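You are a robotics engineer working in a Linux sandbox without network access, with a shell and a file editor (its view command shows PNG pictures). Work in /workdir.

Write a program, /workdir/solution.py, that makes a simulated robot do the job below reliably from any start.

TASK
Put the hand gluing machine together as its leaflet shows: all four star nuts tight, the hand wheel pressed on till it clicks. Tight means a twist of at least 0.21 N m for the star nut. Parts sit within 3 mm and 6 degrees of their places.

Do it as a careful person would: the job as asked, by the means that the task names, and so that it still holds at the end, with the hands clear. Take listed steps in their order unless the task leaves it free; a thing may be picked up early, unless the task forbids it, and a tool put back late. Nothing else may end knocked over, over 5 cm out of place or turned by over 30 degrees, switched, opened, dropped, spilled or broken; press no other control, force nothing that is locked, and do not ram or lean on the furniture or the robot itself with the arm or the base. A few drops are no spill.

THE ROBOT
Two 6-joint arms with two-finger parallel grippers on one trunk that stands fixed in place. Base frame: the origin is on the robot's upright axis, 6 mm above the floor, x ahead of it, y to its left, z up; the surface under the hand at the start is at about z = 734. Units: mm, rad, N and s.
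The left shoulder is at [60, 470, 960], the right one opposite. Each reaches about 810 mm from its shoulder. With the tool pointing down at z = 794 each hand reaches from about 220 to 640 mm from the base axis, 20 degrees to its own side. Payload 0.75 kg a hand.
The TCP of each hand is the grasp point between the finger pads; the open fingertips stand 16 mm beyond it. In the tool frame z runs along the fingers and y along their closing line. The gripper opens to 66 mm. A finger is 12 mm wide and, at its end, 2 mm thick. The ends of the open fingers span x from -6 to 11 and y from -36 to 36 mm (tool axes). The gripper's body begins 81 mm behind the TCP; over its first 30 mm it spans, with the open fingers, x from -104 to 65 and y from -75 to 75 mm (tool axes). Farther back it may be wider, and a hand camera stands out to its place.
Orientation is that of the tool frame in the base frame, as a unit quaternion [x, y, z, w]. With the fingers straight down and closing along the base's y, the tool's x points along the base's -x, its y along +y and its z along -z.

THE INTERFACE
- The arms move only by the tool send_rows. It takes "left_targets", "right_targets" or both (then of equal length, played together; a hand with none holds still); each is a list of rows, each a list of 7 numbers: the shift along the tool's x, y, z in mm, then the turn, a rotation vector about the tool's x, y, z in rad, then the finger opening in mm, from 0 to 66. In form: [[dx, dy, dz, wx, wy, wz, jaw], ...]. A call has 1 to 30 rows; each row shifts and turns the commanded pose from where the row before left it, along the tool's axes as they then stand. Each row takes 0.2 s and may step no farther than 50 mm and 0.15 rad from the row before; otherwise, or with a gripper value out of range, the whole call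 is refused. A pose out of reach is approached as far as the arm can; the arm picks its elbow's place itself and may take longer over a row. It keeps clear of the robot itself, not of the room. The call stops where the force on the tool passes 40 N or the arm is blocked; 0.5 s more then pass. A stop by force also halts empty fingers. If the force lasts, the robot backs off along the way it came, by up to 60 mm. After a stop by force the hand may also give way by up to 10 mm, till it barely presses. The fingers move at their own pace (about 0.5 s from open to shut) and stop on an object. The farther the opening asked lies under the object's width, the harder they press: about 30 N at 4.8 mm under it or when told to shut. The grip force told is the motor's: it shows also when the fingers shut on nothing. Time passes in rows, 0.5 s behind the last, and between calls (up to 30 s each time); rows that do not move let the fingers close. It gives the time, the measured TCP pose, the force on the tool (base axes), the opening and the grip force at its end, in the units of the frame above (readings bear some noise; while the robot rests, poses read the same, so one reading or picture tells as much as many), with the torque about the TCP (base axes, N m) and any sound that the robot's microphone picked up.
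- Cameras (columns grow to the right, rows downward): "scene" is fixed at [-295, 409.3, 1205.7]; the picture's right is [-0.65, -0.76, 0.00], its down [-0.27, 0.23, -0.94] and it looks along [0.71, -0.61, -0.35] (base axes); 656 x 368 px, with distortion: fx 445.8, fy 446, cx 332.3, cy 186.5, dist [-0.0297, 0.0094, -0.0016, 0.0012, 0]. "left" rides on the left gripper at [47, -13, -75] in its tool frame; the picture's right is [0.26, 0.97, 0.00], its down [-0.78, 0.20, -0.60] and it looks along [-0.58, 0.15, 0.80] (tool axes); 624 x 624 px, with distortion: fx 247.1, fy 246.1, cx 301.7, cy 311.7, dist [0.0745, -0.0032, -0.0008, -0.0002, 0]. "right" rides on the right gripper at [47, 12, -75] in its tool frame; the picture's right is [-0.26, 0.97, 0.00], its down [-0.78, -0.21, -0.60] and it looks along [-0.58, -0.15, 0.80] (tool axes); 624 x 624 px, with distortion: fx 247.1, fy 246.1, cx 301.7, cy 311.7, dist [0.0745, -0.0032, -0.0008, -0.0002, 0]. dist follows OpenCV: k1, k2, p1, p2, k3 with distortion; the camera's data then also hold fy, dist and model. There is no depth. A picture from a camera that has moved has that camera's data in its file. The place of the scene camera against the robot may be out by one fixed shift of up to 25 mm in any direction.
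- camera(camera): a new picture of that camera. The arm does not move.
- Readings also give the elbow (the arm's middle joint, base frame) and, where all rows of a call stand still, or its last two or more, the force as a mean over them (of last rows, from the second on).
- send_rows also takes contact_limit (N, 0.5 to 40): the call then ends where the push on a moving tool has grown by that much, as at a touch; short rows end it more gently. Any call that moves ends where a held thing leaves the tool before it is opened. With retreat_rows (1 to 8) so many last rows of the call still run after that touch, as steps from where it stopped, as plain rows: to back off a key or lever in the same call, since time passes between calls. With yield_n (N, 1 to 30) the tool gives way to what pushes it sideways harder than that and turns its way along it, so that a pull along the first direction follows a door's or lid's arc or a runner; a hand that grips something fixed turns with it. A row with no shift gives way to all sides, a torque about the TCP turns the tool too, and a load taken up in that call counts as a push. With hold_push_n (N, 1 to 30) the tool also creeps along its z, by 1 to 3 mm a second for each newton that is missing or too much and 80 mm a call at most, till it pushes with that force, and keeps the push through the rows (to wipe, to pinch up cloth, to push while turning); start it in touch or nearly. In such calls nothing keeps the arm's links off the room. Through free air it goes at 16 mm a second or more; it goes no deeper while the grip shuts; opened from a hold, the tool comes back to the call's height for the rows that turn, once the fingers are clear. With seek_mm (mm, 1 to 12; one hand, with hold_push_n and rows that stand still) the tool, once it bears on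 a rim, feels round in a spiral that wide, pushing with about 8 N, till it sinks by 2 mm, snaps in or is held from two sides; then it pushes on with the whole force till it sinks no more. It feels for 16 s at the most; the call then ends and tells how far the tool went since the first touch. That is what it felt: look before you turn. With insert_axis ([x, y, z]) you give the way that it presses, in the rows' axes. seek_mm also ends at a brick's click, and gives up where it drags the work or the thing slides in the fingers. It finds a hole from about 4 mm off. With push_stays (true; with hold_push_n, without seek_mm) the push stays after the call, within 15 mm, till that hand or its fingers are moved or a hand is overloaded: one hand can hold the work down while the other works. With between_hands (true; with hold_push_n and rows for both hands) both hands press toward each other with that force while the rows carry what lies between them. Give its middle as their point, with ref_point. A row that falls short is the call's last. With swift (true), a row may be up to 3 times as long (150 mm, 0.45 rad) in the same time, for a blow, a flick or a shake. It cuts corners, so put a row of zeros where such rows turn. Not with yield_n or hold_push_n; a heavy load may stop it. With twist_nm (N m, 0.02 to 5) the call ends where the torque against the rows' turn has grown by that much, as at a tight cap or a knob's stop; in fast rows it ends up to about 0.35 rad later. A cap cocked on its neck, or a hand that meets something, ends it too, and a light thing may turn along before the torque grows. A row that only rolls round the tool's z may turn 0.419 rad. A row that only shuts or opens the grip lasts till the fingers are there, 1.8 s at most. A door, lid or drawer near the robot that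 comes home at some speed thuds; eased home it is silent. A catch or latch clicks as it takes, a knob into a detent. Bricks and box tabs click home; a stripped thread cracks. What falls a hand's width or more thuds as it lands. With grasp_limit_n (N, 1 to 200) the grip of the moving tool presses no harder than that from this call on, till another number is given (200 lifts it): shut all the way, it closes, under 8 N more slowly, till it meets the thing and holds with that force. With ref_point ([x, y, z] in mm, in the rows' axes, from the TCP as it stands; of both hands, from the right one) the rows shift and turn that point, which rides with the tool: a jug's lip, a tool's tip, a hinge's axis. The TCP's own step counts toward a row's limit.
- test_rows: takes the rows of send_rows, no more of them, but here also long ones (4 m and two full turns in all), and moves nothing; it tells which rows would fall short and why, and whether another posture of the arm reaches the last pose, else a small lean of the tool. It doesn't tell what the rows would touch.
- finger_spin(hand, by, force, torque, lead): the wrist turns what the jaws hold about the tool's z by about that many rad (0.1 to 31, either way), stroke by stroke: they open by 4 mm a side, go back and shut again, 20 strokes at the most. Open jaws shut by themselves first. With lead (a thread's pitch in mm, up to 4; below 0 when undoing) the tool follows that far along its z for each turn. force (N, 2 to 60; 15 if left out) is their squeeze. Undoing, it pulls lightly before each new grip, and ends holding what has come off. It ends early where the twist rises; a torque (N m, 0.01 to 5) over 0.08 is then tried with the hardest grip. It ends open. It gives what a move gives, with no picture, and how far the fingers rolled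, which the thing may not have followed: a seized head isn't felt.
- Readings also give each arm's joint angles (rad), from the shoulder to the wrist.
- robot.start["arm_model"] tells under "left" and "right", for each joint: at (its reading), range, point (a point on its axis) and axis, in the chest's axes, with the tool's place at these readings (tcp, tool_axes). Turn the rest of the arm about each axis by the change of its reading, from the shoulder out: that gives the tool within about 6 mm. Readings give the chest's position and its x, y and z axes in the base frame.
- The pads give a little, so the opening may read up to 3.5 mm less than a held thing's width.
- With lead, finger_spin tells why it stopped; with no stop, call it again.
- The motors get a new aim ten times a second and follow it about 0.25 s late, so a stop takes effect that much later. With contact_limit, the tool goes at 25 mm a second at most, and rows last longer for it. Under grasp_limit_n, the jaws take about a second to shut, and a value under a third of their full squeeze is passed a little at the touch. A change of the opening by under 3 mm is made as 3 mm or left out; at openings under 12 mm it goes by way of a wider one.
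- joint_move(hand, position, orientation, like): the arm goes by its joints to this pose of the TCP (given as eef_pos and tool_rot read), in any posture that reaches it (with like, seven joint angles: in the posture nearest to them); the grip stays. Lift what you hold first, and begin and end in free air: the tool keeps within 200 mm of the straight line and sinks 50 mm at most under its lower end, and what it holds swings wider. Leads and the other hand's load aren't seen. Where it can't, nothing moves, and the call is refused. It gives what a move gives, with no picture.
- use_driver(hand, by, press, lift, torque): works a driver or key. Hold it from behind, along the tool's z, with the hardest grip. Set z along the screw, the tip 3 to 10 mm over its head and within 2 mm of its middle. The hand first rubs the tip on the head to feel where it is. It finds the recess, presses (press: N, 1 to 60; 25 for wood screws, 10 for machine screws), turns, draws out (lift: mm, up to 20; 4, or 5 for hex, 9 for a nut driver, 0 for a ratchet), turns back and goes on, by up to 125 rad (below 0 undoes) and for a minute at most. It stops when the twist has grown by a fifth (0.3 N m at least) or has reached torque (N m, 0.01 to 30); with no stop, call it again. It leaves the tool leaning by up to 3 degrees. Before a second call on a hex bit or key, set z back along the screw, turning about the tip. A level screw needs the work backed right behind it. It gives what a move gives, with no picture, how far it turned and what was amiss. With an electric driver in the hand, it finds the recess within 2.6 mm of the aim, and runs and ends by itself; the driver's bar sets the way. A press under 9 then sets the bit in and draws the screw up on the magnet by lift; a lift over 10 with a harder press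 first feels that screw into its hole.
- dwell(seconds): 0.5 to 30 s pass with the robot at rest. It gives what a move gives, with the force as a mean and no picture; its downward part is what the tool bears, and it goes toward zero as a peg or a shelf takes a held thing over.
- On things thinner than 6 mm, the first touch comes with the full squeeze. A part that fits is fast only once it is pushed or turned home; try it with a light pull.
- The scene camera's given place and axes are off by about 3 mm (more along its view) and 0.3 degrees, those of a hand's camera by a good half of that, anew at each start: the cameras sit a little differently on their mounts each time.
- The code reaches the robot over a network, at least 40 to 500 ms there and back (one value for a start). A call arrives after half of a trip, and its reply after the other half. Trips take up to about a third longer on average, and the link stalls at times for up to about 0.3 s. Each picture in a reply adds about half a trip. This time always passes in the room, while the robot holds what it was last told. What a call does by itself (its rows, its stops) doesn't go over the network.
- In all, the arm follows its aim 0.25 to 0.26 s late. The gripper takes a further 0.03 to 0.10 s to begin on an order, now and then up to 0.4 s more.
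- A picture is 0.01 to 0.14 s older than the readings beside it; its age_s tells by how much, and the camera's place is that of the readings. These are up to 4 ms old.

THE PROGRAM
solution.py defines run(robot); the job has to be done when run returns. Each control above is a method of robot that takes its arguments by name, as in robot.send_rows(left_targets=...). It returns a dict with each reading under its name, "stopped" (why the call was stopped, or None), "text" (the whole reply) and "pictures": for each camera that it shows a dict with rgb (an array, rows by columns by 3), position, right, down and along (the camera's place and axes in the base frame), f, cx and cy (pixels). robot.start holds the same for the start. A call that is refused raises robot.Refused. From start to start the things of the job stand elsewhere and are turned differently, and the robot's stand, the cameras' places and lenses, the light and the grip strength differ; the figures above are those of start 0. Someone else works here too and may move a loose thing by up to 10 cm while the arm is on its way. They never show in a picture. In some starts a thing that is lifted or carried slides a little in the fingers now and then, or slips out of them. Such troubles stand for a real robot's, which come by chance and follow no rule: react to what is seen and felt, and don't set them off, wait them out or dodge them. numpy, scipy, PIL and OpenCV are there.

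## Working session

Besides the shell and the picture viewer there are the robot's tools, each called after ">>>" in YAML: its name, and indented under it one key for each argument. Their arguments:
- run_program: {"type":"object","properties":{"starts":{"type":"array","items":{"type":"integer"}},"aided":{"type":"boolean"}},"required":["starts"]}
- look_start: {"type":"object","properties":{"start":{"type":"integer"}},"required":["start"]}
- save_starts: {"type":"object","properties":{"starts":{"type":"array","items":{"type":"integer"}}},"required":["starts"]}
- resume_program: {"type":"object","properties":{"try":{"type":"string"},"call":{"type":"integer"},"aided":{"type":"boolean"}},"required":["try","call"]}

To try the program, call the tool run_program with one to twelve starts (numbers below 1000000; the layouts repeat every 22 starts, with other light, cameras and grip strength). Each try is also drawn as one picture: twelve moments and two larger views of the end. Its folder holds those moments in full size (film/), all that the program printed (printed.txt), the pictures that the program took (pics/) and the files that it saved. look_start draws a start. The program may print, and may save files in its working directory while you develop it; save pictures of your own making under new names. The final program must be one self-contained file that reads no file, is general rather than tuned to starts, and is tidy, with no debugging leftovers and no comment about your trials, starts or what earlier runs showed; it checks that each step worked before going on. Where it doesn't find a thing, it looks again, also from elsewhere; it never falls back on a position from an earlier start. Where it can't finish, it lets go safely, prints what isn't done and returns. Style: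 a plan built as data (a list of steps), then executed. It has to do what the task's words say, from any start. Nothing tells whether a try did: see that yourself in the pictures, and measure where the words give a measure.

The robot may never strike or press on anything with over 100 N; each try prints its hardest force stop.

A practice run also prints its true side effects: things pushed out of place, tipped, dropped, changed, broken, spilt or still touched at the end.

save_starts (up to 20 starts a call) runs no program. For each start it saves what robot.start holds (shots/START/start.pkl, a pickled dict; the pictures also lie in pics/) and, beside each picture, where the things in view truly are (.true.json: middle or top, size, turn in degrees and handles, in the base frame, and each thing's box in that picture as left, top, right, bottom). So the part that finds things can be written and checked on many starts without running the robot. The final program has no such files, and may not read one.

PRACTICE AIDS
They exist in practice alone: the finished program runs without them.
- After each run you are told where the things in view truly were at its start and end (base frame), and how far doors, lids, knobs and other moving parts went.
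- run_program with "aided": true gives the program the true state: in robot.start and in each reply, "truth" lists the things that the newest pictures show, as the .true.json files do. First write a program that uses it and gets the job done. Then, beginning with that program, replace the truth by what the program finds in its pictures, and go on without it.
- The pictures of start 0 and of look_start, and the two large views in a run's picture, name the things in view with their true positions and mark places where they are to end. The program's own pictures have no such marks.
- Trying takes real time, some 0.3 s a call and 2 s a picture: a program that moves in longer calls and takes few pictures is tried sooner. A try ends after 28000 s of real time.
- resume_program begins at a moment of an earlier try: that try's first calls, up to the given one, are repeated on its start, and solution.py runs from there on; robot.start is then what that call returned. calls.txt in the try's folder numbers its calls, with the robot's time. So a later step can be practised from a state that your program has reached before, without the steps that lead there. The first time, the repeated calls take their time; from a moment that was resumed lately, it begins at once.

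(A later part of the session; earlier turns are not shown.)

```bash
cd /workdir; cat src/b_geom.py; cat dev/m1.py; cat dev/m2.py
```

```text
from a_base import *
# ---------------------------------------------------------------- shapes

class Shape:
    """A union of convex solids, each given by its corners, with round holes (middle, normal, radius)."""

    def __init__(self, solids, holes=(), step=2.0):
        self.corners = np.vstack(solids)
        self.low, self.high = self.corners.min(0), self.corners.max(0)
        self.middle = (self.low + self.high) / 2
        self.radius = norm(self.corners - self.middle).max()
        hulls = [ConvexHull(solid) for solid in solids]
        faces = [np.unique(hull.equations.round(4), axis=0) for hull in hulls]
        self.faces = np.vstack(faces)
        self.first = np.cumsum([0] + [len(f) for f in faces[:-1]])
        edges = np.concatenate([self.hull_edges(hull, step) for hull in hulls])
        point, _, one, other = edges.transpose(1, 0, 2)
        free = (self.distance(point + 0.3 * one - 0.1 * other) > 0) & (self.distance(point + 0.3 * other - 0.1 * one) > 0)
        self.edges = np.concatenate([edges[free]] + [self.hole_edges(*hole) for hole in holes])
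        self.cloud = thinned(np.vstack([self.corners, point]), 4.0)

    @staticmethod
    def hull_edges(hull, step):
        """Samples along a solid's edges: point, direction, and the normals of the two faces that meet."""
        found = []
        for i, k in itertools.product(range(len(hull.simplices)), range(3)):
            one, other = hull.equations[[i, hull.neighbors[i, k]], :3]
            if hull.neighbors[i, k] > i and one @ other < 0.995:
                a, b = hull.points[np.delete(hull.simplices[i], k)]
                count = max(1, int(norm(b - a) / step))
                found += [(a + (b - a) * (n + 0.5) / count, unit(b - a), one, other) for n in range(count)]
        return np.array(found)

    @staticmethod
    def hole_edges(middle, normal, radius):
        spokes = rot(np.outer(np.arange(24) * 15 * DEG, normal)) @ X
        return np.array([(middle + radius * s, np.cross(normal, s), normal, normal) for s in spokes])

    def distance(self, points):
        """How far points lie outside the shape, at the least; negative inside."""
        heights = points @ self.faces[:, :3].T + self.faces[:, 3]
        return np.maximum.reduceat(heights, self.first, axis=-1).min(-1)

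    def hides(self, eye, points):
        """Whether the shape stands between the eye and each of the points."""
        at_eye = self.faces[:, :3] @ eye + self.faces[:, 3]
        rate = (points - eye) @ self.faces[:, :3].T + 1e-9
        cross = -at_eye / rate
        enter = np.maximum.reduceat(np.where(rate < 0, cross, 0), self.first, axis=1)
        leave = np.minimum.reduceat(np.where(rate > 0, cross, 1), self.first, axis=1)
        return (enter < leave).any(1)

    def outline(self, eye):
        """The edges that show from the eye: points, directions, outward directions, and which are contours."""
        point, along, one, other = self.edges.transpose(1, 0, 2)
        view = unit(eye - point)
        front, back = (view * one).sum(1), (view * other).sum(1)
        fold = (one * other).sum(1)
        contour = front * back < 0
        keep = contour | ((np.minimum(front, back) > 0.12) & ((fold < 0.6) | (fold > 0.999)))
        return point[keep], along[keep], unit(one + other)[keep], contour[keep]


def thinned(points, cell):
    return points[np.unique(np.floor(points / cell), axis=0, return_index=True)[1]]


def box(x, y, z):
    """Corners of a box; each side is a pair of bounds or a half width."""
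    return np.array(list(itertools.product(*[(-v, v) if np.isscalar(v) else v for v in (x, y, z)])), float)


def turned(profile, x=0.0, y=0.0, sides=20):
    """Corners of an upright round solid from (height, radius) pairs."""
    angles = np.arange(sides) * 2 * np.pi / sides
    return np.array([(x + r * np.cos(a), y + r * np.sin(a), z) for z, r in profile for a in angles])


def along_y(profile, sides=24):
    return turned(profile, sides=sides)[:, [0, 2, 1]]


def stacked(*levels):
    """Corners of a solid from rectangles (x bounds, y bounds, height)."""
    return np.vstack([box(x, y, (z,)) for x, y, z in levels])


def mirrored(solid, axes):
    """The solid and its mirror images across the named axes."""
    return [solid * [sx, sy, 1] for sx in ((1, -1) if "x" in axes else (1,)) for sy in ((1, -1) if "y" in axes else (1,))]


def lobes(count, inner, outer, low, high):
    """The solids of a star-shaped knob."""
    half = np.pi / count
    lobe = np.array([(r * np.cos(a), r * np.sin(a), z) for z in (low, high)
                     for a, r in ((0, -1), (-half, inner), (-half / 5, outer), (half / 5, outer), (half, inner))])
    return [lobe @ rot(2 * half * k * Z).T for k in range(count)]


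def finger_solids(opening):
    finger = stacked(((-0.5, 9.5), (0, 2), 16), ((-21, 23), (5, 26), -35), ((-28, 29), (7, 29), -52), (20, (7, 30), -78))
    return mirrored(finger + opening / 2 * Y, "y")


BODY = [box(20, 76, (-101, -76)), box((-40, 32), 42, (-135, -80)), box((-119, -38), 25, (-142, -96)),
        box((20, 66), 25, (-95, -67)), turned([(-230, 44), (-130, 44)], sides=8)]


@functools.cache
def hand_shape(opening, with_body=True):
    return Shape(finger_solids(opening) + (BODY if with_body else []), step=8.0)


# ---------------------------------------------------------------- fitting models to pictures

def in_sight(picture, points, screens):
    """Which points show in the picture, behind neither its own fingers nor a (shape, pose) of screens."""
    seen = picture.inside(picture.project(points))
    for shape, place in [(hand_shape(round(picture.opening), False), picture.tool), *screens]:
        local, eye = apply(inv(place), points), apply(inv(place), picture.eye)
        near = seen & (norm(np.cross(unit(local - eye), shape.middle - eye)) < shape.radius)
        if near.any():
            seen[near] = ~shape.hides(eye, local[near])
    return seen


def edge_matches(picture, shape, place, screens, reach):
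    """Looks across each edge of the placed shape for edges in the picture, up to `reach` mm away.

    Returns for each edge sample how its pixel moves across the edge with a shift and a turn of
    the shape, pixels per mm, and the offsets and strengths of the picture's edges beside it.
    """
    point, along, outward, _ = shape.outline(apply(inv(place), picture.eye))
    seen = in_sight(picture, apply(place, point + 0.6 * outward), [(shape, place), *screens])
    point, along = point[seen], along[seen]
    if len(point) < 8:
        return None
    pixel = picture.project(apply(place, point))
    moves = np.stack([picture.project(apply(place, point + 0.1 * axis)) - pixel for axis in (X, Y, Z)], -1) * 10
    tangent = np.einsum("nij,nj->ni", moves, along)
    scale = np.sqrt((moves ** 2).sum((1, 2)) / 2)
    weight = np.minimum(norm(tangent) / scale, 1)
    tangent = unit(tangent)
    normal = tangent[:, ::-1] * [1, -1]
    slope = np.einsum("ni,nij->nj", normal, moves)
    span = min(reach * np.median(scale) + 2, 25)
    steps = np.arange(-span, span + 0.1, 0.5)
    strip = pixel[:, None] + steps[:, None] * normal[:, None]
    gx, gy = (sample(g, strip) for g in picture.gradients())
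    across = norm(gx * normal[:, :1, None] + gy * normal[:, 1:, None])
    aside = norm(gx * tangent[:, :1, None] + gy * tangent[:, 1:, None])
    before, here, after = across[:, :-2], across[:, 1:-1], across[:, 2:]
    peak = (here > before) & (here >= after) & (here > 1.5 * aside[:, 1:-1]) & picture.inside(strip[:, 1:-1])
    offset = steps[1:-1] + 0.25 * (after - before) / np.maximum(2 * here - before - after, 1e-6)
    strength = peak * here ** 2 / (here ** 2 + 25)
    best = np.argsort(-strength, axis=1)[:, :6]
    return (np.hstack([slope, np.cross(point - shape.middle, slope)]), scale, weight,
            np.take_along_axis(offset * peak, best, 1), np.take_along_axis(strength, best, 1))


def moved_by(shape, place, change):
    """The pose after a shift and a turn about the shape's middle, in the shape's own axes."""
    return place @ pose(shape.middle + change[:3], change[3:]) @ pose(-shape.middle)


def fit(shape, place, pictures, slack, axes=None, screens=(), reach=3.0, prior=None):
    """Fits a shape's pose to the edges in the pictures; returns it with a score from 0 to 1.

    `slack` tells how far the pose may well lie from `prior`, as shifts and turns in `axes`.
    """
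    prior = place if prior is None else prior
    axes = pose(apply(prior, shape.middle)) if axes is None else axes

    def strain(candidate):
        error = inv(axes) @ candidate @ inv(prior) @ axes
        return np.r_[error[:3, 3], rotvec(error)] / slack

    score = 0.0
    for span in (reach, max(reach / 3, 1.0), 0.8):
        matches = [m for m in (edge_matches(p, shape, place, screens, span) for p in pictures) if m]
        if not matches:
            return place, 0.0
        slopes, scale, weight, offset, strength = (np.concatenate(m) for m in zip(*matches))
        pull = strain(place)
        spring = np.column_stack([strain(moved_by(shape, place, 1e-4 * e)) - pull for e in np.eye(6)]) * 1e4
        change = np.zeros(6)
        for share in np.geomspace(0.7, 0.15, 10):
            width = np.maximum(share * span * scale, 0.7)[:, None]
            belief = strength * np.exp(-0.5 * ((offset - (slopes @ change)[:, None]) / width) ** 2)
            aim = (belief * offset).sum(1) / (belief.sum(1) + 1e-9)
            trust = weight * belief.sum(1) / (belief.sum(1) + 0.5) / np.maximum(width[:, 0], 1.2) ** 2
            change = np.linalg.solve((slopes.T * trust) @ slopes + spring.T @ spring,
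                                     slopes.T @ (trust * aim) - spring.T @ pull)
        miss = (offset - (slopes @ change)[:, None]) / np.maximum(0.5 * scale, 0.9)[:, None]
        score = weight @ (strength * np.exp(-0.5 * miss ** 2)).max(1) / (weight.sum() + 3)
        place = moved_by(shape, place, change)
    return place, score
from mfit import *
def frame(bx,by,bz,y0,y1,xi,xo,xt,zc,zt,cx,cy,sill,sx,sy,sr,sz,f0,f1,fy0,fy1,fz,fpx,fpy,pr,pt,pz,r0,r1,ry0,ry1,rz,rpx,rpy,l0,l1,ly0,ly1,lz):
    post=stacked(((xi,xo),(y0,y1),bz-1),((xi,xt),(y0,y1),zc),((xi+cx,xt),(y0+cy,y1-cy),zt))
    pin=lambda x,y,z:turned([(z-1,pr),(z+pz-3,pr),(z+pz,pt)],x,y,12)
    return [box(bx,by,(0,bz))]+mirrored(post,'xy')+mirrored(box(14,(y0,y1),(bz-1,sill)),'y')+mirrored(turned([(zt-1,sr),(sz-1,sr),(sz,sr-.8)],sx,sy,12),'xy')+mirrored(box((f0,f1),(fy0,fy1),(bz-1,fz)),'y')+mirrored(pin(fpx,fpy,fz),'y')+mirrored(box((r0,r1),(ry0,ry1),(bz-1,rz)),'y')+mirrored(pin(rpx,rpy,rz),'y')+mirrored(box((l0,l1),(ly0,ly1),(bz-1,lz)),'xy'),[]
if __name__=='__main__':
    V=calibrated([9])
    par=dict(bx=79,by=108.5,bz=14,y0=77.5,y1=92,xi=13,xo=50,xt=41,zc=141,zt=145,cx=3,cy=3,sill=30,sx=28.5,sy=85,sr=4,sz=171,f0=-67,f1=-41,fy0=38,fy1=52,fz=66,fpx=-55,fpy=45,pr=3.6,pt=2.5,pz=9,r0=41,r1=67,ry0=21,ry1=35,rz=66,rpx=55,rpy=28,l0=32,l1=37,ly0=50,ly1=63,lz=20)
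    I=[[F(431,-251,1),near(V,[431,-251,800],40),[]]]
    sh,par=pfit(frame,par,I,its=(5,5,4,3,2,1.5,1,.8,.6),step=3)
    pickle.dump((sh,I[0][0]),open('frame2.pkl','wb'))
    mont([draw(V[k],[(sh,I[0][0])],n=640,half=120) for k in ((7,45),(7,32),(6,11))],3,'/tmp/m.png')
from mfit import *
from m1 import frame
V=calibrated([9]);Z0=740
par=dict(bx=79,by=109,bz=10.6,y0=77,y1=91,xi=13.5,xo=50,xt=40.6,zc=138,zt=142,cx=3.6,cy=2,sill=26,sx=29,sy=84,sr=3.8,sz=166.3,f0=-67.5,f1=-40.6,fy0=38.4,fy1=51.4,fz=72.2,fpx=-55,fpy=45,pr=3.6,pt=2.5,pz=10,r0=40.5,r1=67.5,ry0=21.6,ry1=34.4,rz=72.2,rpx=55,rpy=28,l0=31,l1=36.4,ly0=49.4,ly1=62.2,lz=18.4)
I=[[F(431.4,-251.5,1,Z0),near(V,[431,-251,800],40),[]]]
fr,par=pfit(frame,par,I,its=(2,1.5,1,.8,.6,.6),step=2);FR=[(fr,I[0][0])];ims=[]
def block(hx,hy,cx,cy,h,u0,u1,u2,zu,zm):
    return [box(cx,cy+.5,(0,zu))]+mirrored(box(hx,(cy,hy),(0,zu)),'y')+mirrored(stacked(((u2,hx),(cy,hy),zu-.01),((u1,hx),(cy,hy),zu+3),((u1,hx),(cy,hy),zm),((u0,hx),(cy,hy),h)),'xy')+mirrored(stacked(((u2,cx),cy+.5,zu-.01),((u1,cx),cy+.5,zu+3),((u1,cx),cy+.5,zm),((u0,cx),cy+.5,h)),'x'),[]
def pad(hx,hy,cx,cy,h,pr,pt,pz):
    return [box(cx,cy+.5,(0,h))]+mirrored(box(hx,(cy,hy),(0,h)),'y')+[turned([(h-1,pr),(pz-3,pr),(pz,pt)],sides=12)],[]
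def spring(r,h,hole): return [turned([(0,r),(h,r)])],[(h*Z,Z,hole)]
def bar(hx,hy,h,cx,cy,d,hole):
    return [np.vstack([box(hx,hy-cy,(0,h)),box(hx-cx,hy,(0,h))])],[(h*Z+s*d*X,Z,hole) for s in(1,-1)]
def nut(ri,ro,lo,h,hub,hole): return lobes(7,ri,ro,lo,h)+[turned([(0,hub),(lo+1,hub)])],[(h*Z,Z,hole)]
def plate(x0,x1,hy,t,fx,fy,h,d,hole): return [box((x0,x1),hy,(0,t))]+mirrored(box((x0,fx),(fy,hy),(t-.01,h)),'y'),[(t*Z+s*d*Y,Z,hole) for s in(1,-1)]
def comb(x0,x1,xt,hy,t,g0,g1,gy,h,d,hole,tw):
    return [box((xt,x1),hy,(0,t)),box((g0,g1),gy,(1,h))]+[np.vstack([box((x0,),(y-tw,y+tw),(0,t)),box((xt+.01,),(y-hy/16,y+hy/16),(0,t))]) for y in (np.arange(16)-7.5)*hy/8],[(t*Z+s*d*Y,Z,hole) for s in(1,-1)]
def trough(hx,hy,bx,by,h,w,fl):
    return [box(bx-.5,by-.5,(0,fl))]+mirrored(stacked(((bx-w,bx),by,0),((hx-w,hx),hy,h)),'x')+mirrored(stacked((bx,(by-w,by),0),(hx,(hy-w,hy),h)),'y'),[]
def rubber(r,l,cr,cl,cl2,sr,sl): return [along_y([(-l,r),(l,r)]),along_y([(-cl2,sr),(-cl,cr),(cl,cr),(cl2,sr)]),along_y([(-sl,sr),(sl,sr)])],[]
def steel(r,l,cr,cl,cl2,sr,sl,end,k0,k1,k2,kr): return rubber(r,l,cr,cl,cl2,sr,sl)[0][:2]+[along_y([(-end,sr-1),(-end+1.5,sr),(sl,sr)]),along_y([(-k0,sr),(-k1,kr),(-k2,kr)])],[]
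def wheel(ri,ro,t,hub,hl,hole):
    return [s[:,[0,2,1]] for s in lobes(12,ri,ro,-t,t)]+[along_y([(0,hub),(hl,hub)])],[(-t*Y,-Y,hole)]
def go(b,par,places,z=0,n=14,show=2,runs=(6,7),**kw):
    I=[[F(x,y,yaw,Z0+z),near(V,[x,y,Z0+z+10],n,runs),FR] for x,y,yaw in places]
    sh,par=pfit(b,par,I,**kw)
    for k in range(show): ims.append(draw(I[0][1][k],[(sh,I[0][0])],n=380,screens=FR,gamma=.6))
go(block,dict(hx=18,hy=11.5,cx=12.9,cy=7.6,h=41,u0=8,u1=5.5,u2=2.5,zu=29,zm=38),[(446,-4,-75+90),(440,-114,2),(577,-134,-22),(560,-82,9)],runs=(6,),show=1)
go(block,dict(hx=18,hy=11.5,cx=12.9,cy=7.6,h=41,u0=8,u1=5.5,u2=2.5,zu=29,zm=38),[(446,-9,-57+90)],runs=(7,),n=8)
go(pad,dict(hx=18,hy=11.5,cx=12.9,cy=7.6,h=18,pr=4,pt=2.7,pz=27),[(359,96,29),(376,-116,66)])
go(spring,dict(r=9,h=16,hole=5),[(582,-311,0),(488,-84,0)],show=1)
go(bar,dict(hx=43,hy=11,h=10,cx=4,cy=5,d=29,hole=4.7),[(550,125,44),(544,4,27)],show=1)
go(nut,dict(ri=12.7,ro=15,lo=6,h=18,hub=9,hole=4.2),[(299,-70,155),(527,-275,55)])
go(plate,dict(x0=-23,x1=34,hy=64,t=4,fx=22,fy=60,h=18,d=45,hole=4.4),[(306,-7.5,89)],12)
go(comb,dict(x0=-34,x1=23,xt=-24,hy=64,t=4,g0=9,g1=20,gy=16,h=18,d=28,hole=4.4,tw=1.3),[(510,-595,-96)],12)
go(trough,dict(hx=30,hy=70,bx=30,by=70,h=36,w=2,fl=2),[(275,-251,-10)])
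go(rubber,dict(r=20,l=62,cr=8,cl=69,cl2=72,sr=5,sl=98),[(482,-465,94)],27,show=1)
go(steel,dict(r=20,l=62,cr=8,cl=69,cl2=72,sr=5,sl=98,end=124,k0=99,k1=102,k2=104,kr=7.5),[(477,-394,94)],27,show=1,runs=(6,))
go(wheel,dict(ri=25,ro=28,t=7.5,hub=12,hl=15.5,hole=5.3),[(312,-446,21)],34,slack=[5,5,3,.05,.3,.2],show=3)
mont(ims,5,'/tmp/m.png')
```

```bash
cd /workdir; cat dev/lib0.py; cat dev/sfm.py; cat dev/tcal.py; cat dev/tcal2.py; cat dev/cal2.py; cat dev/mfit.py; cat dev/sheet.py
```

```text
import os, time, pickle, sys
import numpy as np
from scipy.spatial.transform import Rotation as Ro
np.set_printoptions(suppress=True, precision=2, linewidth=200)
def rot(w): return Ro.from_rotvec(w).as_matrix()
def log(R): return Ro.from_matrix(R).as_rotvec()
def down(yaw=0., pitch=0., roll=0.):
    return Ro.from_euler('ZYX', [yaw,-pitch,roll], degrees=True).as_matrix() @ np.diag([-1., 1, -1])
def T(R,p):
    M=np.eye(4);M[:3,:3]=R;M[:3,3]=p;return M
J=[0,1,3,4,5,6]
class Kin:
    def __init__(s,start,h):
        m=start['arm_model'][h]; c=np.array(start['chest position'])
        s.q0=np.array(m['at'])[J]; s.rng=np.array(m['range'])[J]
        s.pt=np.array(m['point'])[J]+c; s.ax=np.array(m['axis'])[J]; s.ax/=np.linalg.norm(s.ax,axis=1)[:,None]
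        s.T0=T(Ro.from_matrix(np.array(m['tool_axes']).T).as_matrix(),np.array(m['tcp'])+c)
    def fk(s,q,full=False):
        M=np.eye(4);P=[];A=[]
        for i in range(6):
            P.append(M[:3,:3]@s.pt[i]+M[:3,3]);A.append(M[:3,:3]@s.ax[i])
            R=rot(s.ax[i]*(q[i]-s.q0[i])); M=M@T(R,s.pt[i]-R@s.pt[i])
        M=M@s.T0
        return (M,np.array(P),np.array(A)) if full else M
    def ik(s,G,q):
        q=np.array(q,float)
        for it in range(60):
            M,P,A=s.fk(q,True)
            e=np.r_[G[:3,3]-M[:3,3],200*log(G[:3,:3]@M[:3,:3].T)]
            if np.linalg.norm(e)<.01: break
            Jm=np.c_[np.cross(A,M[:3,3]-P),200*A].T
            d=np.linalg.solve(Jm.T@Jm+20*np.eye(6),Jm.T@e); d*=min(1,.3/abs(d).max())
            q=np.clip(q+d,s.rng[:,0],s.rng[:,1])
        return q,np.linalg.norm(e)
class Dev:
    def __init__(s,robot):
        s.r=robot; st=robot.start; s.last=st
        s.cmd={h:s.meas(h) for h in('left','right')}; s.jaw={h:66 for h in s.cmd}
        s.kin={h:Kin(st,h) for h in s.cmd}; s.log=[]; s.pics=[]
        for c,p in st['pictures'].items(): s.pics.append(dict(p,cam=c,read={k:v for k,v in st.items() if k not in('pictures','truth','text')},tag='start'))
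    def meas(s,h): return T(Ro.from_quat(s.last[h+'_tool_rot']).as_matrix(),s.last[h+'_eef_pos'])
    def q(s,h): return np.array(s.last[h+'_joint angles'])[J]
    def path(s,h,Gs,jaw=None,**kw):
        if jaw is not None: s.jaw[h]=jaw
        rows=[];C=s.cmd[h]
        for G in Gs:
            D=np.linalg.inv(C)@G; rows.append([*map(float,D[:3,3]),*map(float,log(D[:3,:3])),s.jaw[h]]);C=G
        for i in range(0,len(rows),30):
            r=s.r.send_rows(**{h+'_targets':rows[i:i+30]},**kw); s.last=r
            if r['stopped']: print('STOP',r['stopped']);break
        s.cmd[h]=C
        s.log.append(dict({k:v for k,v in r.items() if k not in('pictures','truth')},cmd=C.copy(),h=h))
        return r
    def go(s,h,G,jaw=None,step=30,extra=0,**kw):
        C=s.cmd[h]; w=log(C[:3,:3].T@G[:3,:3]); d=G[:3,3]-C[:3,3]
        n=int(max(np.linalg.norm(d)/step,np.linalg.norm(w)/.12))+1
        return s.path(h,[T(C[:3,:3]@rot(w*i/n),C[:3,3]+d*i/n) for i in range(1,n+1)]+[G]*extra,jaw,**kw)
    def show(s,h,tag=''):
        M=s.meas(h);C=s.cmd[h];q=s.q(h);qc,e=s.kin[h].ik(C,q)
        print(tag,s.last['t'],'cmd',C[:3,3].round(1),'err',(M[:3,3]-C[:3,3]).round(1),np.degrees(log(M[:3,:3]@C[:3,:3].T)).round(1),'dq',((q-qc)*1000).round(0),'F',s.last[h+'_force'],s.last[h+'_wrist_torque'],s.last['stopped'] or '')
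    def pic(s,c,tag=''):
        p=s.r.camera(camera=c)['pictures'][c]
        s.pics.append(dict(p,cam=c,read={k:v for k,v in s.last.items() if k not in('pictures','truth','text')},tag=tag,cmd=s.cmd.get(c)))
        return p
    def save(s): pickle.dump(dict(log=s.log,pics=s.pics,start={k:v for k,v in s.r.start.items() if k!='pictures'}),open('log.pkl','wb'))
CAM={'left':np.array([47,-13,-75.]),'right':np.array([47,12,-75.])}
def box_pts(lo,hi,n=4):
    return np.stack(np.meshgrid(*[np.linspace(a,b,n) for a,b in zip(lo,hi)]),-1).reshape(-1,3)
HAND=np.r_[box_pts([-8,-40,-30],[12,40,16]),box_pts([-25,-75,-81],[25,75,-40]),box_pts([-104,-25,-135],[65,25,-75],6),box_pts([-35,-75,-130],[30,75,-81]),box_pts([-45,-35,-230],[30,35,-130])]
def view(h,target,dist,yaw,pitch,roll=0,off=13):
    R=down(yaw,pitch,roll); d=R@np.array([-np.sin(np.radians(off)),0,np.cos(np.radians(off))])
    return T(R,np.array(target)-d*dist-R@CAM[h])
def clear(G,boxes):
    P=HAND@G[:3,:3].T+G[:3,3]
    return min(np.linalg.norm(np.maximum(np.maximum(np.array(lo)-P,P-np.array(hi)),0),axis=1).min() for lo,hi in boxes)
def jgo(s,h,q,jaw=None):
    k=s.kin[h];q0,_=k.ik(s.cmd[h],s.q(h))
    n=int(abs(q-q0).max()/.1)+1
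    while True:
        Gs=[k.fk(q0+(q-q0)*i/n) for i in range(n+1)]
        if all(np.linalg.norm(log(a[:3,:3].T@b[:3,:3]))<.14 and np.linalg.norm(a[:3,3]-b[:3,3])<35 for a,b in zip(Gs,Gs[1:])):break
        n+=1
    return s.path(h,Gs[1:]+Gs[-1:],jaw)
Dev.jgo=jgo
def solve(s,h,G):
    k=s.kin[h]; sg=1 if h=='right' else -1
    a=np.arctan2(G[1,3]-k.pt[0,1],G[0,3]-k.pt[0,0]); best=None
    for r in (-2,0,2):
        q,e=k.ik(G,[sg*a,.4,1.4,0,1.3,r])
        if e<.5 and abs(q[3])<1.5 and q[4]>.25 and q[2]>.3 and abs(q[5])<2.95: return q
Dev.solve=solve
def visit(s,h,G,boxes,zsafe=980,jaw=None):
    q=s.solve(h,G)
    if q is None or clear(G,boxes)<25: return False
    k=s.kin[h];q0,_=k.ik(s.cmd[h],s.q(h))
    def ok(a,b): return all(clear(k.fk(a+(b-a)*t),boxes)>20 for t in np.linspace(0,1,20))
    for l in (0,.1,.2,.3,.45,.6):
        d=np.array([0,l,0,0,0,0]); W=[q0,q0-d,q-d,q] if l else [q0,q]
        if all(ok(a,b) for a,b in zip(W,W[1:])):
            for w in W[1:]: s.jgo(h,w,jaw)
            return True
    return False
Dev.visit=visit
import sys
from cam import *
from sheet import load
import scipy.sparse as sp, scipy.sparse.linalg as spl
def fmask(pics):
    g=np.percentile([cv2.cvtColor(p['rgb'],cv2.COLOR_RGB2GRAY) for p in pics],85,axis=0)
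    return cv2.dilate((g<62).astype('u1'),np.ones((13,13)))==0
def feats(p,mask,zt):
    g=cv2.cvtColor(p['rgb'],cv2.COLOR_RGB2GRAY); C=camT(p)
    sift=cv2.SIFT_create(1500,contrastThreshold=.012,enable_precise_upscale=True)
    k,d=sift.detectAndCompute(g,mask.astype('u1')); uv=np.array([a.pt for a in k])
    s=.8;X,Y=np.meshgrid(np.arange(200,800,s),np.arange(-650,250,s),indexing='ij')
    W=np.stack([X,Y,X*0+zt],-1);m=proj(p,C,W).astype('f4'); m[((W-C[:3,3])@C[:3,2])<30]=-9
    o=cv2.remap(g,m,None,cv2.INTER_CUBIC);om=cv2.erode(cv2.remap(mask.astype('u1'),m,None,0),np.ones((9,9)))
    k2,d2=sift.detectAndCompute(o,om)
    if len(k2):
        a=np.array([a.pt for a in k2]); uv2=proj(p,C,np.c_[200+a[:,1]*s,-650+a[:,0]*s,np.full(len(a),zt)])
        uv=np.r_[uv,uv2];d=np.r_[d,d2]
    d=np.sqrt(d/d.sum(1,keepdims=True))
    return uv,d,np.arange(len(uv))>=len(k)
def tracks(pics,F):
    N=[norm(p,f[0]) for p,f in zip(pics,F)]; Rr=[rays(p,camT(p),f[0]) for p,f in zip(pics,F)]
    par={}
    def find(a):
        while par.setdefault(a,a)!=a: par[a]=par[par[a]];a=par[a]
        return a
    for i in range(len(pics)):
        for j in range(i):
            S=F[i][1]@F[j][1].T; S[F[i][2][:,None]!=F[j][2][None]]=0
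            b=S.argmax(1);ar=np.arange(len(b));s1=S[ar,b];mut=S.argmax(0)[b]==ar;S[ar,b]=0;s2=S.max(1)
            a=np.where(mut&((1-s1)<.55*(1-s2)))[0];b=b[a]
            t=pics[i]['position']-pics[j]['position'];bl=np.linalg.norm(t)
            if bl>60:
                n=np.cross(t,Rr[i][a]);n/=np.linalg.norm(n,axis=1)[:,None];ok=abs((n*Rr[j][b]).sum(1))<.2;a=a[ok];b=b[ok]
            if len(a)<20: continue
            E,inl=cv2.findEssentialMat(N[i][a],N[j][b],np.eye(3),cv2.USAC_DEFAULT,.999,1/247)
            if inl is None or inl.sum()<18 or inl.mean()<.4: continue
            for x,y in zip(a[inl[:,0]>0],b[inl[:,0]>0]): par[find((i,x))]=find((j,y))
    tr={}
    for a in list(par): tr.setdefault(find(a),[]).append(a)
    tr=[t for t in tr.values() if len(t)>=3 and len(set(i for i,_ in t))>=len(t)*.8]
    ci=np.array([i for t in tr for i,_ in t]);pi=np.array([k for k,t in enumerate(tr) for _ in t]);ob=np.array([N[i][x] for t in tr for i,x in t])
    return ci,pi,ob
def skew(v):
    S=np.zeros(v.shape[:-1]+(3,3));S[...,0,1]=-v[...,2];S[...,0,2]=v[...,1];S[...,1,2]=-v[...,0];return S-np.swapaxes(S,-1,-2)
def ba(C0,ci,pi,ob,zt,C=None,X=None,sig=(8,.06)):
    n=len(C0);m=pi.max()+1;C=np.array(C0 if C is None else C)
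    first=X is None
    if X is None:
        D=np.einsum('nij,nj->ni',C[ci,:3,:3],np.c_[ob,np.ones(len(ob))]);D/=np.linalg.norm(D,axis=1)[:,None]
        r=np.clip((zt-C[ci,2,3])/np.minimum(D[:,2],-.01),100,550);P=C[ci,:3,3]+D*r[:,None]
        X=np.array([np.bincount(pi,P[:,k])/np.bincount(pi) for k in range(3)]).T
    for it,c in enumerate(([40,30,20,15,10,8,5,4,3,2,2,1.5,1,1] if first else [2,1])+[.6]*8):
        R=C[ci,:3,:3];V=X[pi]-C[ci,:3,3];Y=np.einsum('nji,nj->ni',R,V);z=np.maximum(Y[:,2],20)
        r=(Y[:,:2]/z[:,None]-ob)*247;e=np.linalg.norm(r,axis=1);w=1/np.sqrt(1+(e/c)**2)*(Y[:,2]>20)*(e<c*6)
        P=np.zeros((len(z),2,3));P[:,0,0]=P[:,1,1]=1/z;P[:,:,2]=-Y[:,:2]/z[:,None]**2;P*=247*w[:,None,None]
        JX=P@np.swapaxes(R,1,2);JC=np.concatenate([-JX,JX@skew(V)],2);r=r*w[:,None]
        rows=np.arange(2*len(z)).reshape(-1,2,1)
        A=sp.csr_matrix((JC.ravel(),(np.broadcast_to(rows,JC.shape).ravel(),np.broadcast_to(ci[:,None,None]*6+np.arange(6),JC.shape).ravel())),shape=(2*len(z),6*n))
        B=sp.csr_matrix((JX.ravel(),(np.broadcast_to(rows,JX.shape).ravel(),np.broadcast_to(pi[:,None,None]*3+np.arange(3),JX.shape).ravel())),shape=(2*len(z),3*m))
        H=np.zeros((m,3,3));np.add.at(H,pi,np.swapaxes(JX,1,2)@JX);Hi=np.linalg.inv(H+np.eye(3)*(c/60)**2)
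        Hi=sp.bsr_matrix((Hi,np.arange(m),np.arange(m+1))).tocsr()
        pw=np.tile(np.repeat(1/np.array(sig)**2,3),n)*max(c/3,.3)**2;pr=np.concatenate([np.r_[a[:3,3]-b[:3,3],log(a[:3,:3]@b[:3,:3].T)] for a,b in zip(C,C0)])
        W=A.T@B;WH=W@Hi;gb=B.T@r.ravel()
        dc=-np.linalg.solve((A.T@A-WH@W.T).toarray()+np.diag(pw),A.T@r.ravel()+pw*pr-WH@gb)
        X=X-(Hi@(gb+W.T@dc)).reshape(-1,3)
        for k,d in enumerate(dc.reshape(-1,6)): C[k,:3,3]+=d[:3];C[k,:3,:3]=rot(d[3:])@C[k,:3,:3]
    print('obs',len(e),'med',np.median(e),'inl',(e<1.5).mean(),'percam',np.bincount(ci,e<1.5,n).astype(int))
    return C,X,e
if __name__=='__main__':
    zt=float(sys.argv[2]);pics=[]
    for r in sys.argv[3:]:
        for i,p in enumerate(load(r)['pics']):
            if p['cam']!='scene' and p['tag']!='start' and not p['tag'].startswith('x'): pics.append(dict(p,id=(int(r),i)))
    M={c:fmask([p for p in pics if p['cam']==c][:40]) for c in set(p['cam'] for p in pics)}
    F=[feats(p,M[p['cam']],zt) for p in pics]
    ci,pi,ob=tracks(pics,F);C0=[camT(p) for p in pics]
    C,X,e=ba(C0,ci,pi,ob,zt)
    pickle.dump(dict(ids=[p['id'] for p in pics],C=C,X=X,e=e,ci=ci,pi=pi,ob=ob,C0=C0),open(f'/workdir/dev/{sys.argv[1]}.pkl','wb'))
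import sys,time;sys.path.insert(0,'/workdir/src')
from a_base import *
from sheet import load
import pickle
from sfm import fmask
np.set_printoptions(suppress=True,precision=2,linewidth=200)
def getpics(runs):
    L=load(runs[0]);st=dict(L['start'],pictures={p['cam']:p for p in L['pics'][:3]})
    ch={h:Chain(st,h) for h in('left','right')};P=[]
    for r in runs:
        for i,p in enumerate(load(r)['pics']):
            if p['cam']=='scene' or p['tag']=='start':continue
            c=ch[p['cam']];q=np.array(p['read'][c.name+'_joint angles'])[c.JOINTS]
            P.append(Picture(p,c,q,p['read'][c.name+'_grip_width']));P[-1].id=(r,i);P[-1].raw=p
    return ch,P
if __name__=='__main__':
    ch,P=getpics([6,7])
    for c in ch.values():
        print(c.upper,c.fore,c.hand,c.crank,c.shoulder)
        D=np.array([np.r_[(inv(p.tool)@c.read_pose(p.raw['read']))[:3,3],1e3*rotvec(inv(p.tool)@c.read_pose(p.raw['read'])),(inv(p.tool)@read_camera(p.raw))[:3,3],(inv(read_camera(p.raw))@c.read_pose(p.raw['read']))[:3,3]] for p in P if p.chain is c]);print(D.mean(0),D.std(0))
    Q=np.array([p.angles for p in P])/(2*np.pi/4096);print(abs(np.exp(2j*np.pi*Q).mean(0)))
    S=pickle.load(open('s2.pkl','rb'));ok=S['e']<1;ci,pi,ob=S['ci'][ok],S['pi'][ok],S['ob'][ok]
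    ok=np.bincount(pi)[pi]>=3;ci,pi,ob=ci[ok],pi[ok],ob[ok];pi=np.unique(pi,return_inverse=True)[1];d0=unit(np.c_[ob,np.ones(len(ob))])
    for p in P:
        p.angles=p.chain.inverse(pose(p.raw['read'][p.chain.name+'_eef_pos'],p.chain.forward(p.angles)[:3,:3]))[0]*.6+.4*p.angles
    sig=np.r_[np.tile(np.r_[[.04]*6,[2.5]*3,[.003]*3],2),[3]*3,[.01]*3]
    for extra in (0,1):
        def f(x):
            x=x*sig;ch['left'].errors=x[:12];ch['right'].errors=x[12:24]
            for p in P:p.place()
            B=pose(ch['left'].shoulder+x[24:27]*extra,x[27:30]*extra)@pose(-ch['left'].shoulder)
            C=np.array([B@p.pose if p.chain.name=='left' else p.pose for p in P])[ci];D=np.einsum('nij,nj->ni',C[:,:3,:3],d0);O=C[:,:3,3]
            A=np.eye(3)-D[:,:,None]*D[:,None];H=np.zeros((pi.max()+1,3,3));np.add.at(H,pi,A);g=np.zeros((pi.max()+1,3));np.add.at(g,pi,np.einsum('nij,nj->ni',A,O))
            f.X=Xw=np.linalg.solve(H+1e-9*np.eye(3),g[...,None])[...,0]
            r=np.cross(unit(Xw[pi]-O),D)*247;f.e=norm(r)
            return np.r_[r.ravel(),x/sig*.3]
        x0=np.r_[0,.002,.006,-.037,-.01,.032,-3.8,1.4,1.1,0,0,0,-.01,-.001,-.006,-.021,-.012,.035,1.4,-.4,-3.2,0,0,0,np.zeros(6)]/sig
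        r=least_squares(f,x0,loss='cauchy',f_scale=.5,max_nfev=25);x=r.x*sig;f(r.x)
        print(extra,r.cost,np.median(f.e));m=np.r_[[1e3]*6,1,1,1,[1e3]*3];print(x[:12]*m,'\n',x[12:24]*m,x[24:]*m[6:])
        Xw=f.X[np.bincount(pi)>8];b=Xw[(abs(Xw-[433,-256,752])<[75,100,4]).all(1)];print(len(b),np.linalg.lstsq(np.c_[(b[:,:2]-[433,-256])/1e3,np.ones(len(b))],b[:,2])[0])
        if not extra: pickle.dump(x,open('cal2.pkl','wb'))
from tcal import *
from lib0 import Kin
from kfit import tau
ch,P=getpics([6,7]);st=load(6)['start'];K={h:Kin(st,h) for h in ch}
S=pickle.load(open('s2.pkl','rb'));ok=S['e']<1;ci,pi,ob=S['ci'][ok],S['pi'][ok],S['ob'][ok]
ok=np.bincount(pi)[pi]>=3;ci,pi,ob=ci[ok],pi[ok],ob[ok];pi=np.unique(pi,return_inverse=True)[1];d0=unit(np.c_[ob,np.ones(len(ob))])
for c in ch.values():
    M=np.mean([inv(p.tool)@read_camera(p.raw) for p in P if p.chain is c],0);c.mount=pose(M[:3,3],Rotation.from_matrix(M[:3,:3]).as_matrix())
for p in P:
    q=p.chain.inverse(read_camera(p.raw)@inv(p.chain.mount))[0]
    p.dq=q-p.angles
    p.q=q;p.tau=tau(K[p.chain.name],p.q);p.err=p.q-p.chain.inverse(p.raw['cmd'])[0]
print(np.std([p.dq for p in P],0)*1e3)
for j in range(6):print(j,np.percentile([p.err[j]*1e3 for p in P],[0,10,25,50,75,90,100]))
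sig=np.r_[np.tile(np.r_[[.04]*6,[2.5]*3,[.003]*3],2),[.005]*12,[.003]*2]
for extra in (0,1,2,4,7):
    def f(x):
        x=x*sig;ch['left'].errors=x[:12];ch['right'].errors=x[12:24]
        for p in P:
            p.angles=p.q+(extra&1)*x[24:30]*p.tau+(extra>>1&1)*x[30:36]*p.err*20;p.place()
        C=np.array([p.pose for p in P])[ci];s=np.array([x[36+(p.chain.name=='right')] for p in P])[ci]*(extra>>2)
        D=np.einsum('nij,nj->ni',C[:,:3,:3],unit(np.c_[ob,1+s]));O=C[:,:3,3]
        A=np.eye(3)-D[:,:,None]*D[:,None];H=np.zeros((pi.max()+1,3,3));np.add.at(H,pi,A);g=np.zeros((pi.max()+1,3));np.add.at(g,pi,np.einsum('nij,nj->ni',A,O))
        f.X=Xw=np.linalg.solve(H+1e-9*np.eye(3),g[...,None])[...,0]
        r=np.cross(unit(Xw[pi]-O),D)*247;f.e=norm(r)
        return np.r_[r.ravel(),x/sig*.3]
    x0=np.r_[0,.002,.006,-.037,-.01,.032,-3.8,1.4,1.1,0,0,0,-.01,-.001,-.006,-.021,-.012,.035,1.4,-.4,-3.2,0,0,0,np.zeros(14)]/sig
    r=least_squares(f,x0,loss='cauchy',f_scale=.5,max_nfev=25);x=r.x*sig;f(r.x)
    print('extra',extra,r.cost,np.median(f.e));m=np.r_[[1e3]*6,1,1,1,[1e3]*3];print(x[:12]*m,'\n',x[12:24]*m,'\n',x[24:]*1e3)
    Xw=f.X[np.bincount(pi)>8];b=Xw[(abs(Xw-[433,-256,752])<[75,100,4]).all(1)];print(len(b),np.linalg.lstsq(np.c_[(b[:,:2]-[433,-256])/1e3,np.ones(len(b))],b[:,2])[0])
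    pickle.dump({p.id:p.pose for p in P},open(f'poses2_{extra}.pkl','wb'))
from tcal import *
from mont import mont
def calibrated(runs):
    ch,P=getpics([6,7]+runs)
    m=np.r_[[1e3]*6,1,1,1,[1e3]*3]
    for c in ch.values():
        M=np.mean([inv(p.tool)@read_camera(p.raw) for p in P if p.chain is c and p.id[0]<8],0);c.mount=pose(M[:3,3],Rotation.from_matrix(M[:3,:3]).as_matrix())
    for p in P: p.angles=p.chain.inverse(read_camera(p.raw)@inv(p.chain.mount))[0]
    ch['left'].errors=np.array([8.15,-3.34,5.11,-39.06,-9.09,33.13,-3.73,1.78,1.39,-.69,-.72,-.81])/m
    ch['right'].errors=np.array([12.45,1.38,-7.17,-20.98,-12.61,35.26,1.25,-.88,-3.05,.24,3.49,2.53])/m
    for p in P:p.place()
    return {p.id:p for p in P}
def plane(p,F,o,a,b,ra,rb,s,grid=10,gamma=1):
    A,B=np.meshgrid(np.arange(ra[0],ra[1],s),np.arange(rb[1],rb[0],-s));W=apply(F,np.array(o)+A[...,None]*np.array(a)+B[...,None]*np.array(b))
    im=cv2.remap(p.rgb[...,::-1],p.project(W).astype('f4'),None,cv2.INTER_CUBIC);im=(255*(im/255)**gamma).astype('u1')
    if grid:
        ov=im.copy()
        for v in range(-1000,1000,grid):
            x=int(round((v-ra[0])/s));y=int(round((rb[1]-v)/s))
            cv2.line(ov,(x,0),(x,9999),(255,255,0));cv2.line(ov,(0,y),(9999,y),(255,255,0))
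        im=cv2.addWeighted(im,.75,ov,.25,0)
        for v in range(-1000,1000,grid*(2 if grid/s<36 else 1)):
            cv2.putText(im,str(v),(int((v-ra[0])/s)-8,12),0,.4,(0,0,255));cv2.putText(im,str(v),(0,int((rb[1]-v)/s)+4),0,.4,(0,0,255))
    return im
from cal2 import *
from b_geom import *
def draw(p,things,center=None,half=None,n=600,gamma=.75,screens=()):
    C=p.eye;sh,pl=things[0];c=apply(pl,sh.middle) if center is None else np.array(center,float);half=half or sh.radius*1.25
    d=unit(c-C);a=unit(np.cross(d,Z));b=np.cross(a,d)
    im=plane(p,np.eye(4),c,a,b,(-half,half),(-half,half),2*half/n,0,gamma)[:n,:n].copy()
    for sh,pl in things:
        pt,al,out,_=sh.outline(apply(inv(pl),C));ok=in_sight(p,apply(pl,pt+.6*out),list(things)+list(screens));W=apply(pl,pt[ok])-C
        W=W*(norm(c-C)/(W@d))[:,None]
        for x,y in zip((W@a+half)*n/2/half,(half-W@b)*n/2/half):
            if abs(x)<9999 and abs(y)<9999: cv2.circle(im,(int(x*16),int(y*16)),14,(255,0,255),-1,cv2.LINE_AA,4)
    cv2.putText(im,str(getattr(p,'id','')),(0,14),0,.5,(0,255,255));return im
def pfit(build,par,insts,fixed=(),its=(2,1.5,1,.8,.6),step=2.,slack=[5,5,3,.01,.01,.2]):
    "insts: list of [pose, pictures, screens]"
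    names=[k for k in par if k not in fixed];par=dict(par);p0=dict(par)
    for span in its:
        sol,hol=build(**par);sh=Shape(sol,hol,step);rows=[];rhs=[];n=len(names);N=n+6*len(insts)
        for k,I in enumerate(insts):
            if span==its[0]: I[0],sc=fit(sh,I[0],I[1],np.array(slack),screens=I[2],reach=4)
        # derivative of each edge sample by each parameter
        pt=sh.edges[:,0];D=np.zeros((len(pt),n,3));Vs=np.vstack(sol);o=np.cumsum([0]+[len(s) for s in sol]);seg=[]
        for s,oo in zip(sol,o):
            h=ConvexHull(s);seg+=[tuple(sorted(oo+np.delete(t,k))) for t in h.simplices for k in range(3)]
        seg=np.array(list(set(seg)));A=Vs[seg[:,0]];B=Vs[seg[:,1]]-A
        bi=np.zeros(len(pt),int);bt=np.zeros(len(pt))
        for i,x in enumerate(pt):
            t=np.clip(((x-A)*B).sum(1)/(B*B).sum(1),0,1);bi[i]=norm(A+B*t[:,None]-x).argmin();bt[i]=t[bi[i]]
        for j,nm in enumerate(names):
            s2,h2=build(**dict(par,**{nm:par[nm]+.01}));dV=(np.vstack(s2)-Vs)*100
            D[:,j]=dV[seg[bi,0]]*(1-bt[:,None])+dV[seg[bi,1]]*bt[:,None]
            if hol: e=np.concatenate([Shape.hole_edges(*h) for h in h2])[:,0];D[-len(e):,j]=(e-pt[-len(e):])*100
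        from scipy.spatial import cKDTree;tree=cKDTree(pt);H=np.zeros((N,N));g=np.zeros(N);sc=[]
        for k,(pl,pics,scr) in enumerate(insts):
            for p in pics:
                m=edge_matches(p,sh,pl,scr,span)
                if not m:continue
                point,_,out,_=sh.outline(apply(inv(pl),p.eye));point=point[in_sight(p,apply(pl,point+.6*out),[(sh,pl),*scr])]
                sl,scale,w,off,st=m;Jm=np.zeros((len(sl),N));Jm[:,:n]=np.einsum('nj,nkj->nk',sl[:,:3],D[tree.query(point)[1]]);Jm[:,n+6*k:n+6*k+6]=sl
                b=st*np.exp(-.5*(off/np.maximum(.5*span*scale,.7)[:,None])**2);aim=(b*off).sum(1)/(b.sum(1)+1e-9);t=w*b.sum(1)/(b.sum(1)+.5)
                H+=(Jm.T*t)@Jm;g+=Jm.T@(t*aim);sc.append(b.max(1).mean())
        Hi=np.linalg.inv(H+np.eye(N)*1);d=Hi@g*1.2
        for j,nm in enumerate(names):par[nm]+=d[j]
        for k,I in enumerate(insts):I[0]=moved_by(sh,I[0],d[n+6*k:n+6*k+6])
    print(build.__name__,'score %.2f'%np.mean(sc),' '.join(f'{k}={par[k]:.2f}'+('?' if Hi[j,j]>.1 else '') for j,k in enumerate(names)))
    for I in insts:print('   at',I[0][:3,3],rotvec(I[0])/DEG)
    sol,hol=build(**par);return Shape(sol,hol,step),par
def F(x,y,yaw,z=738): return pose([x,y,z],yaw*DEG*Z)
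def near(V,X,n,runs=(6,7)):
    l=[p for p in V.values() if p.id[0] in runs and in_sight(p,np.array([X],float),[])[0]]
    return sorted(l,key=lambda p:norm(p.eye-X))[:n]
import sys,pickle,cv2,glob
from mont import mont
def load(run): return pickle.load(open(glob.glob(f'/workdir/runs/{int(run):03d}_*')[0]+'/log.pkl','rb'))
def lab(p,i):
    im=p['rgb'][...,::-1].copy(); cv2.putText(im,f"{i} {p['tag']}",(150,610),0,.8,(0,0,255),2); return im
if __name__=='__main__':
    L=load(sys.argv[1]); idx=eval(sys.argv[4]) if len(sys.argv)>4 else range(len(L['pics']))
    mont([lab(L['pics'][i],i) for i in idx if i<len(L['pics'])],int(sys.argv[2]),'/tmp/m.png',float(sys.argv[3]))
```

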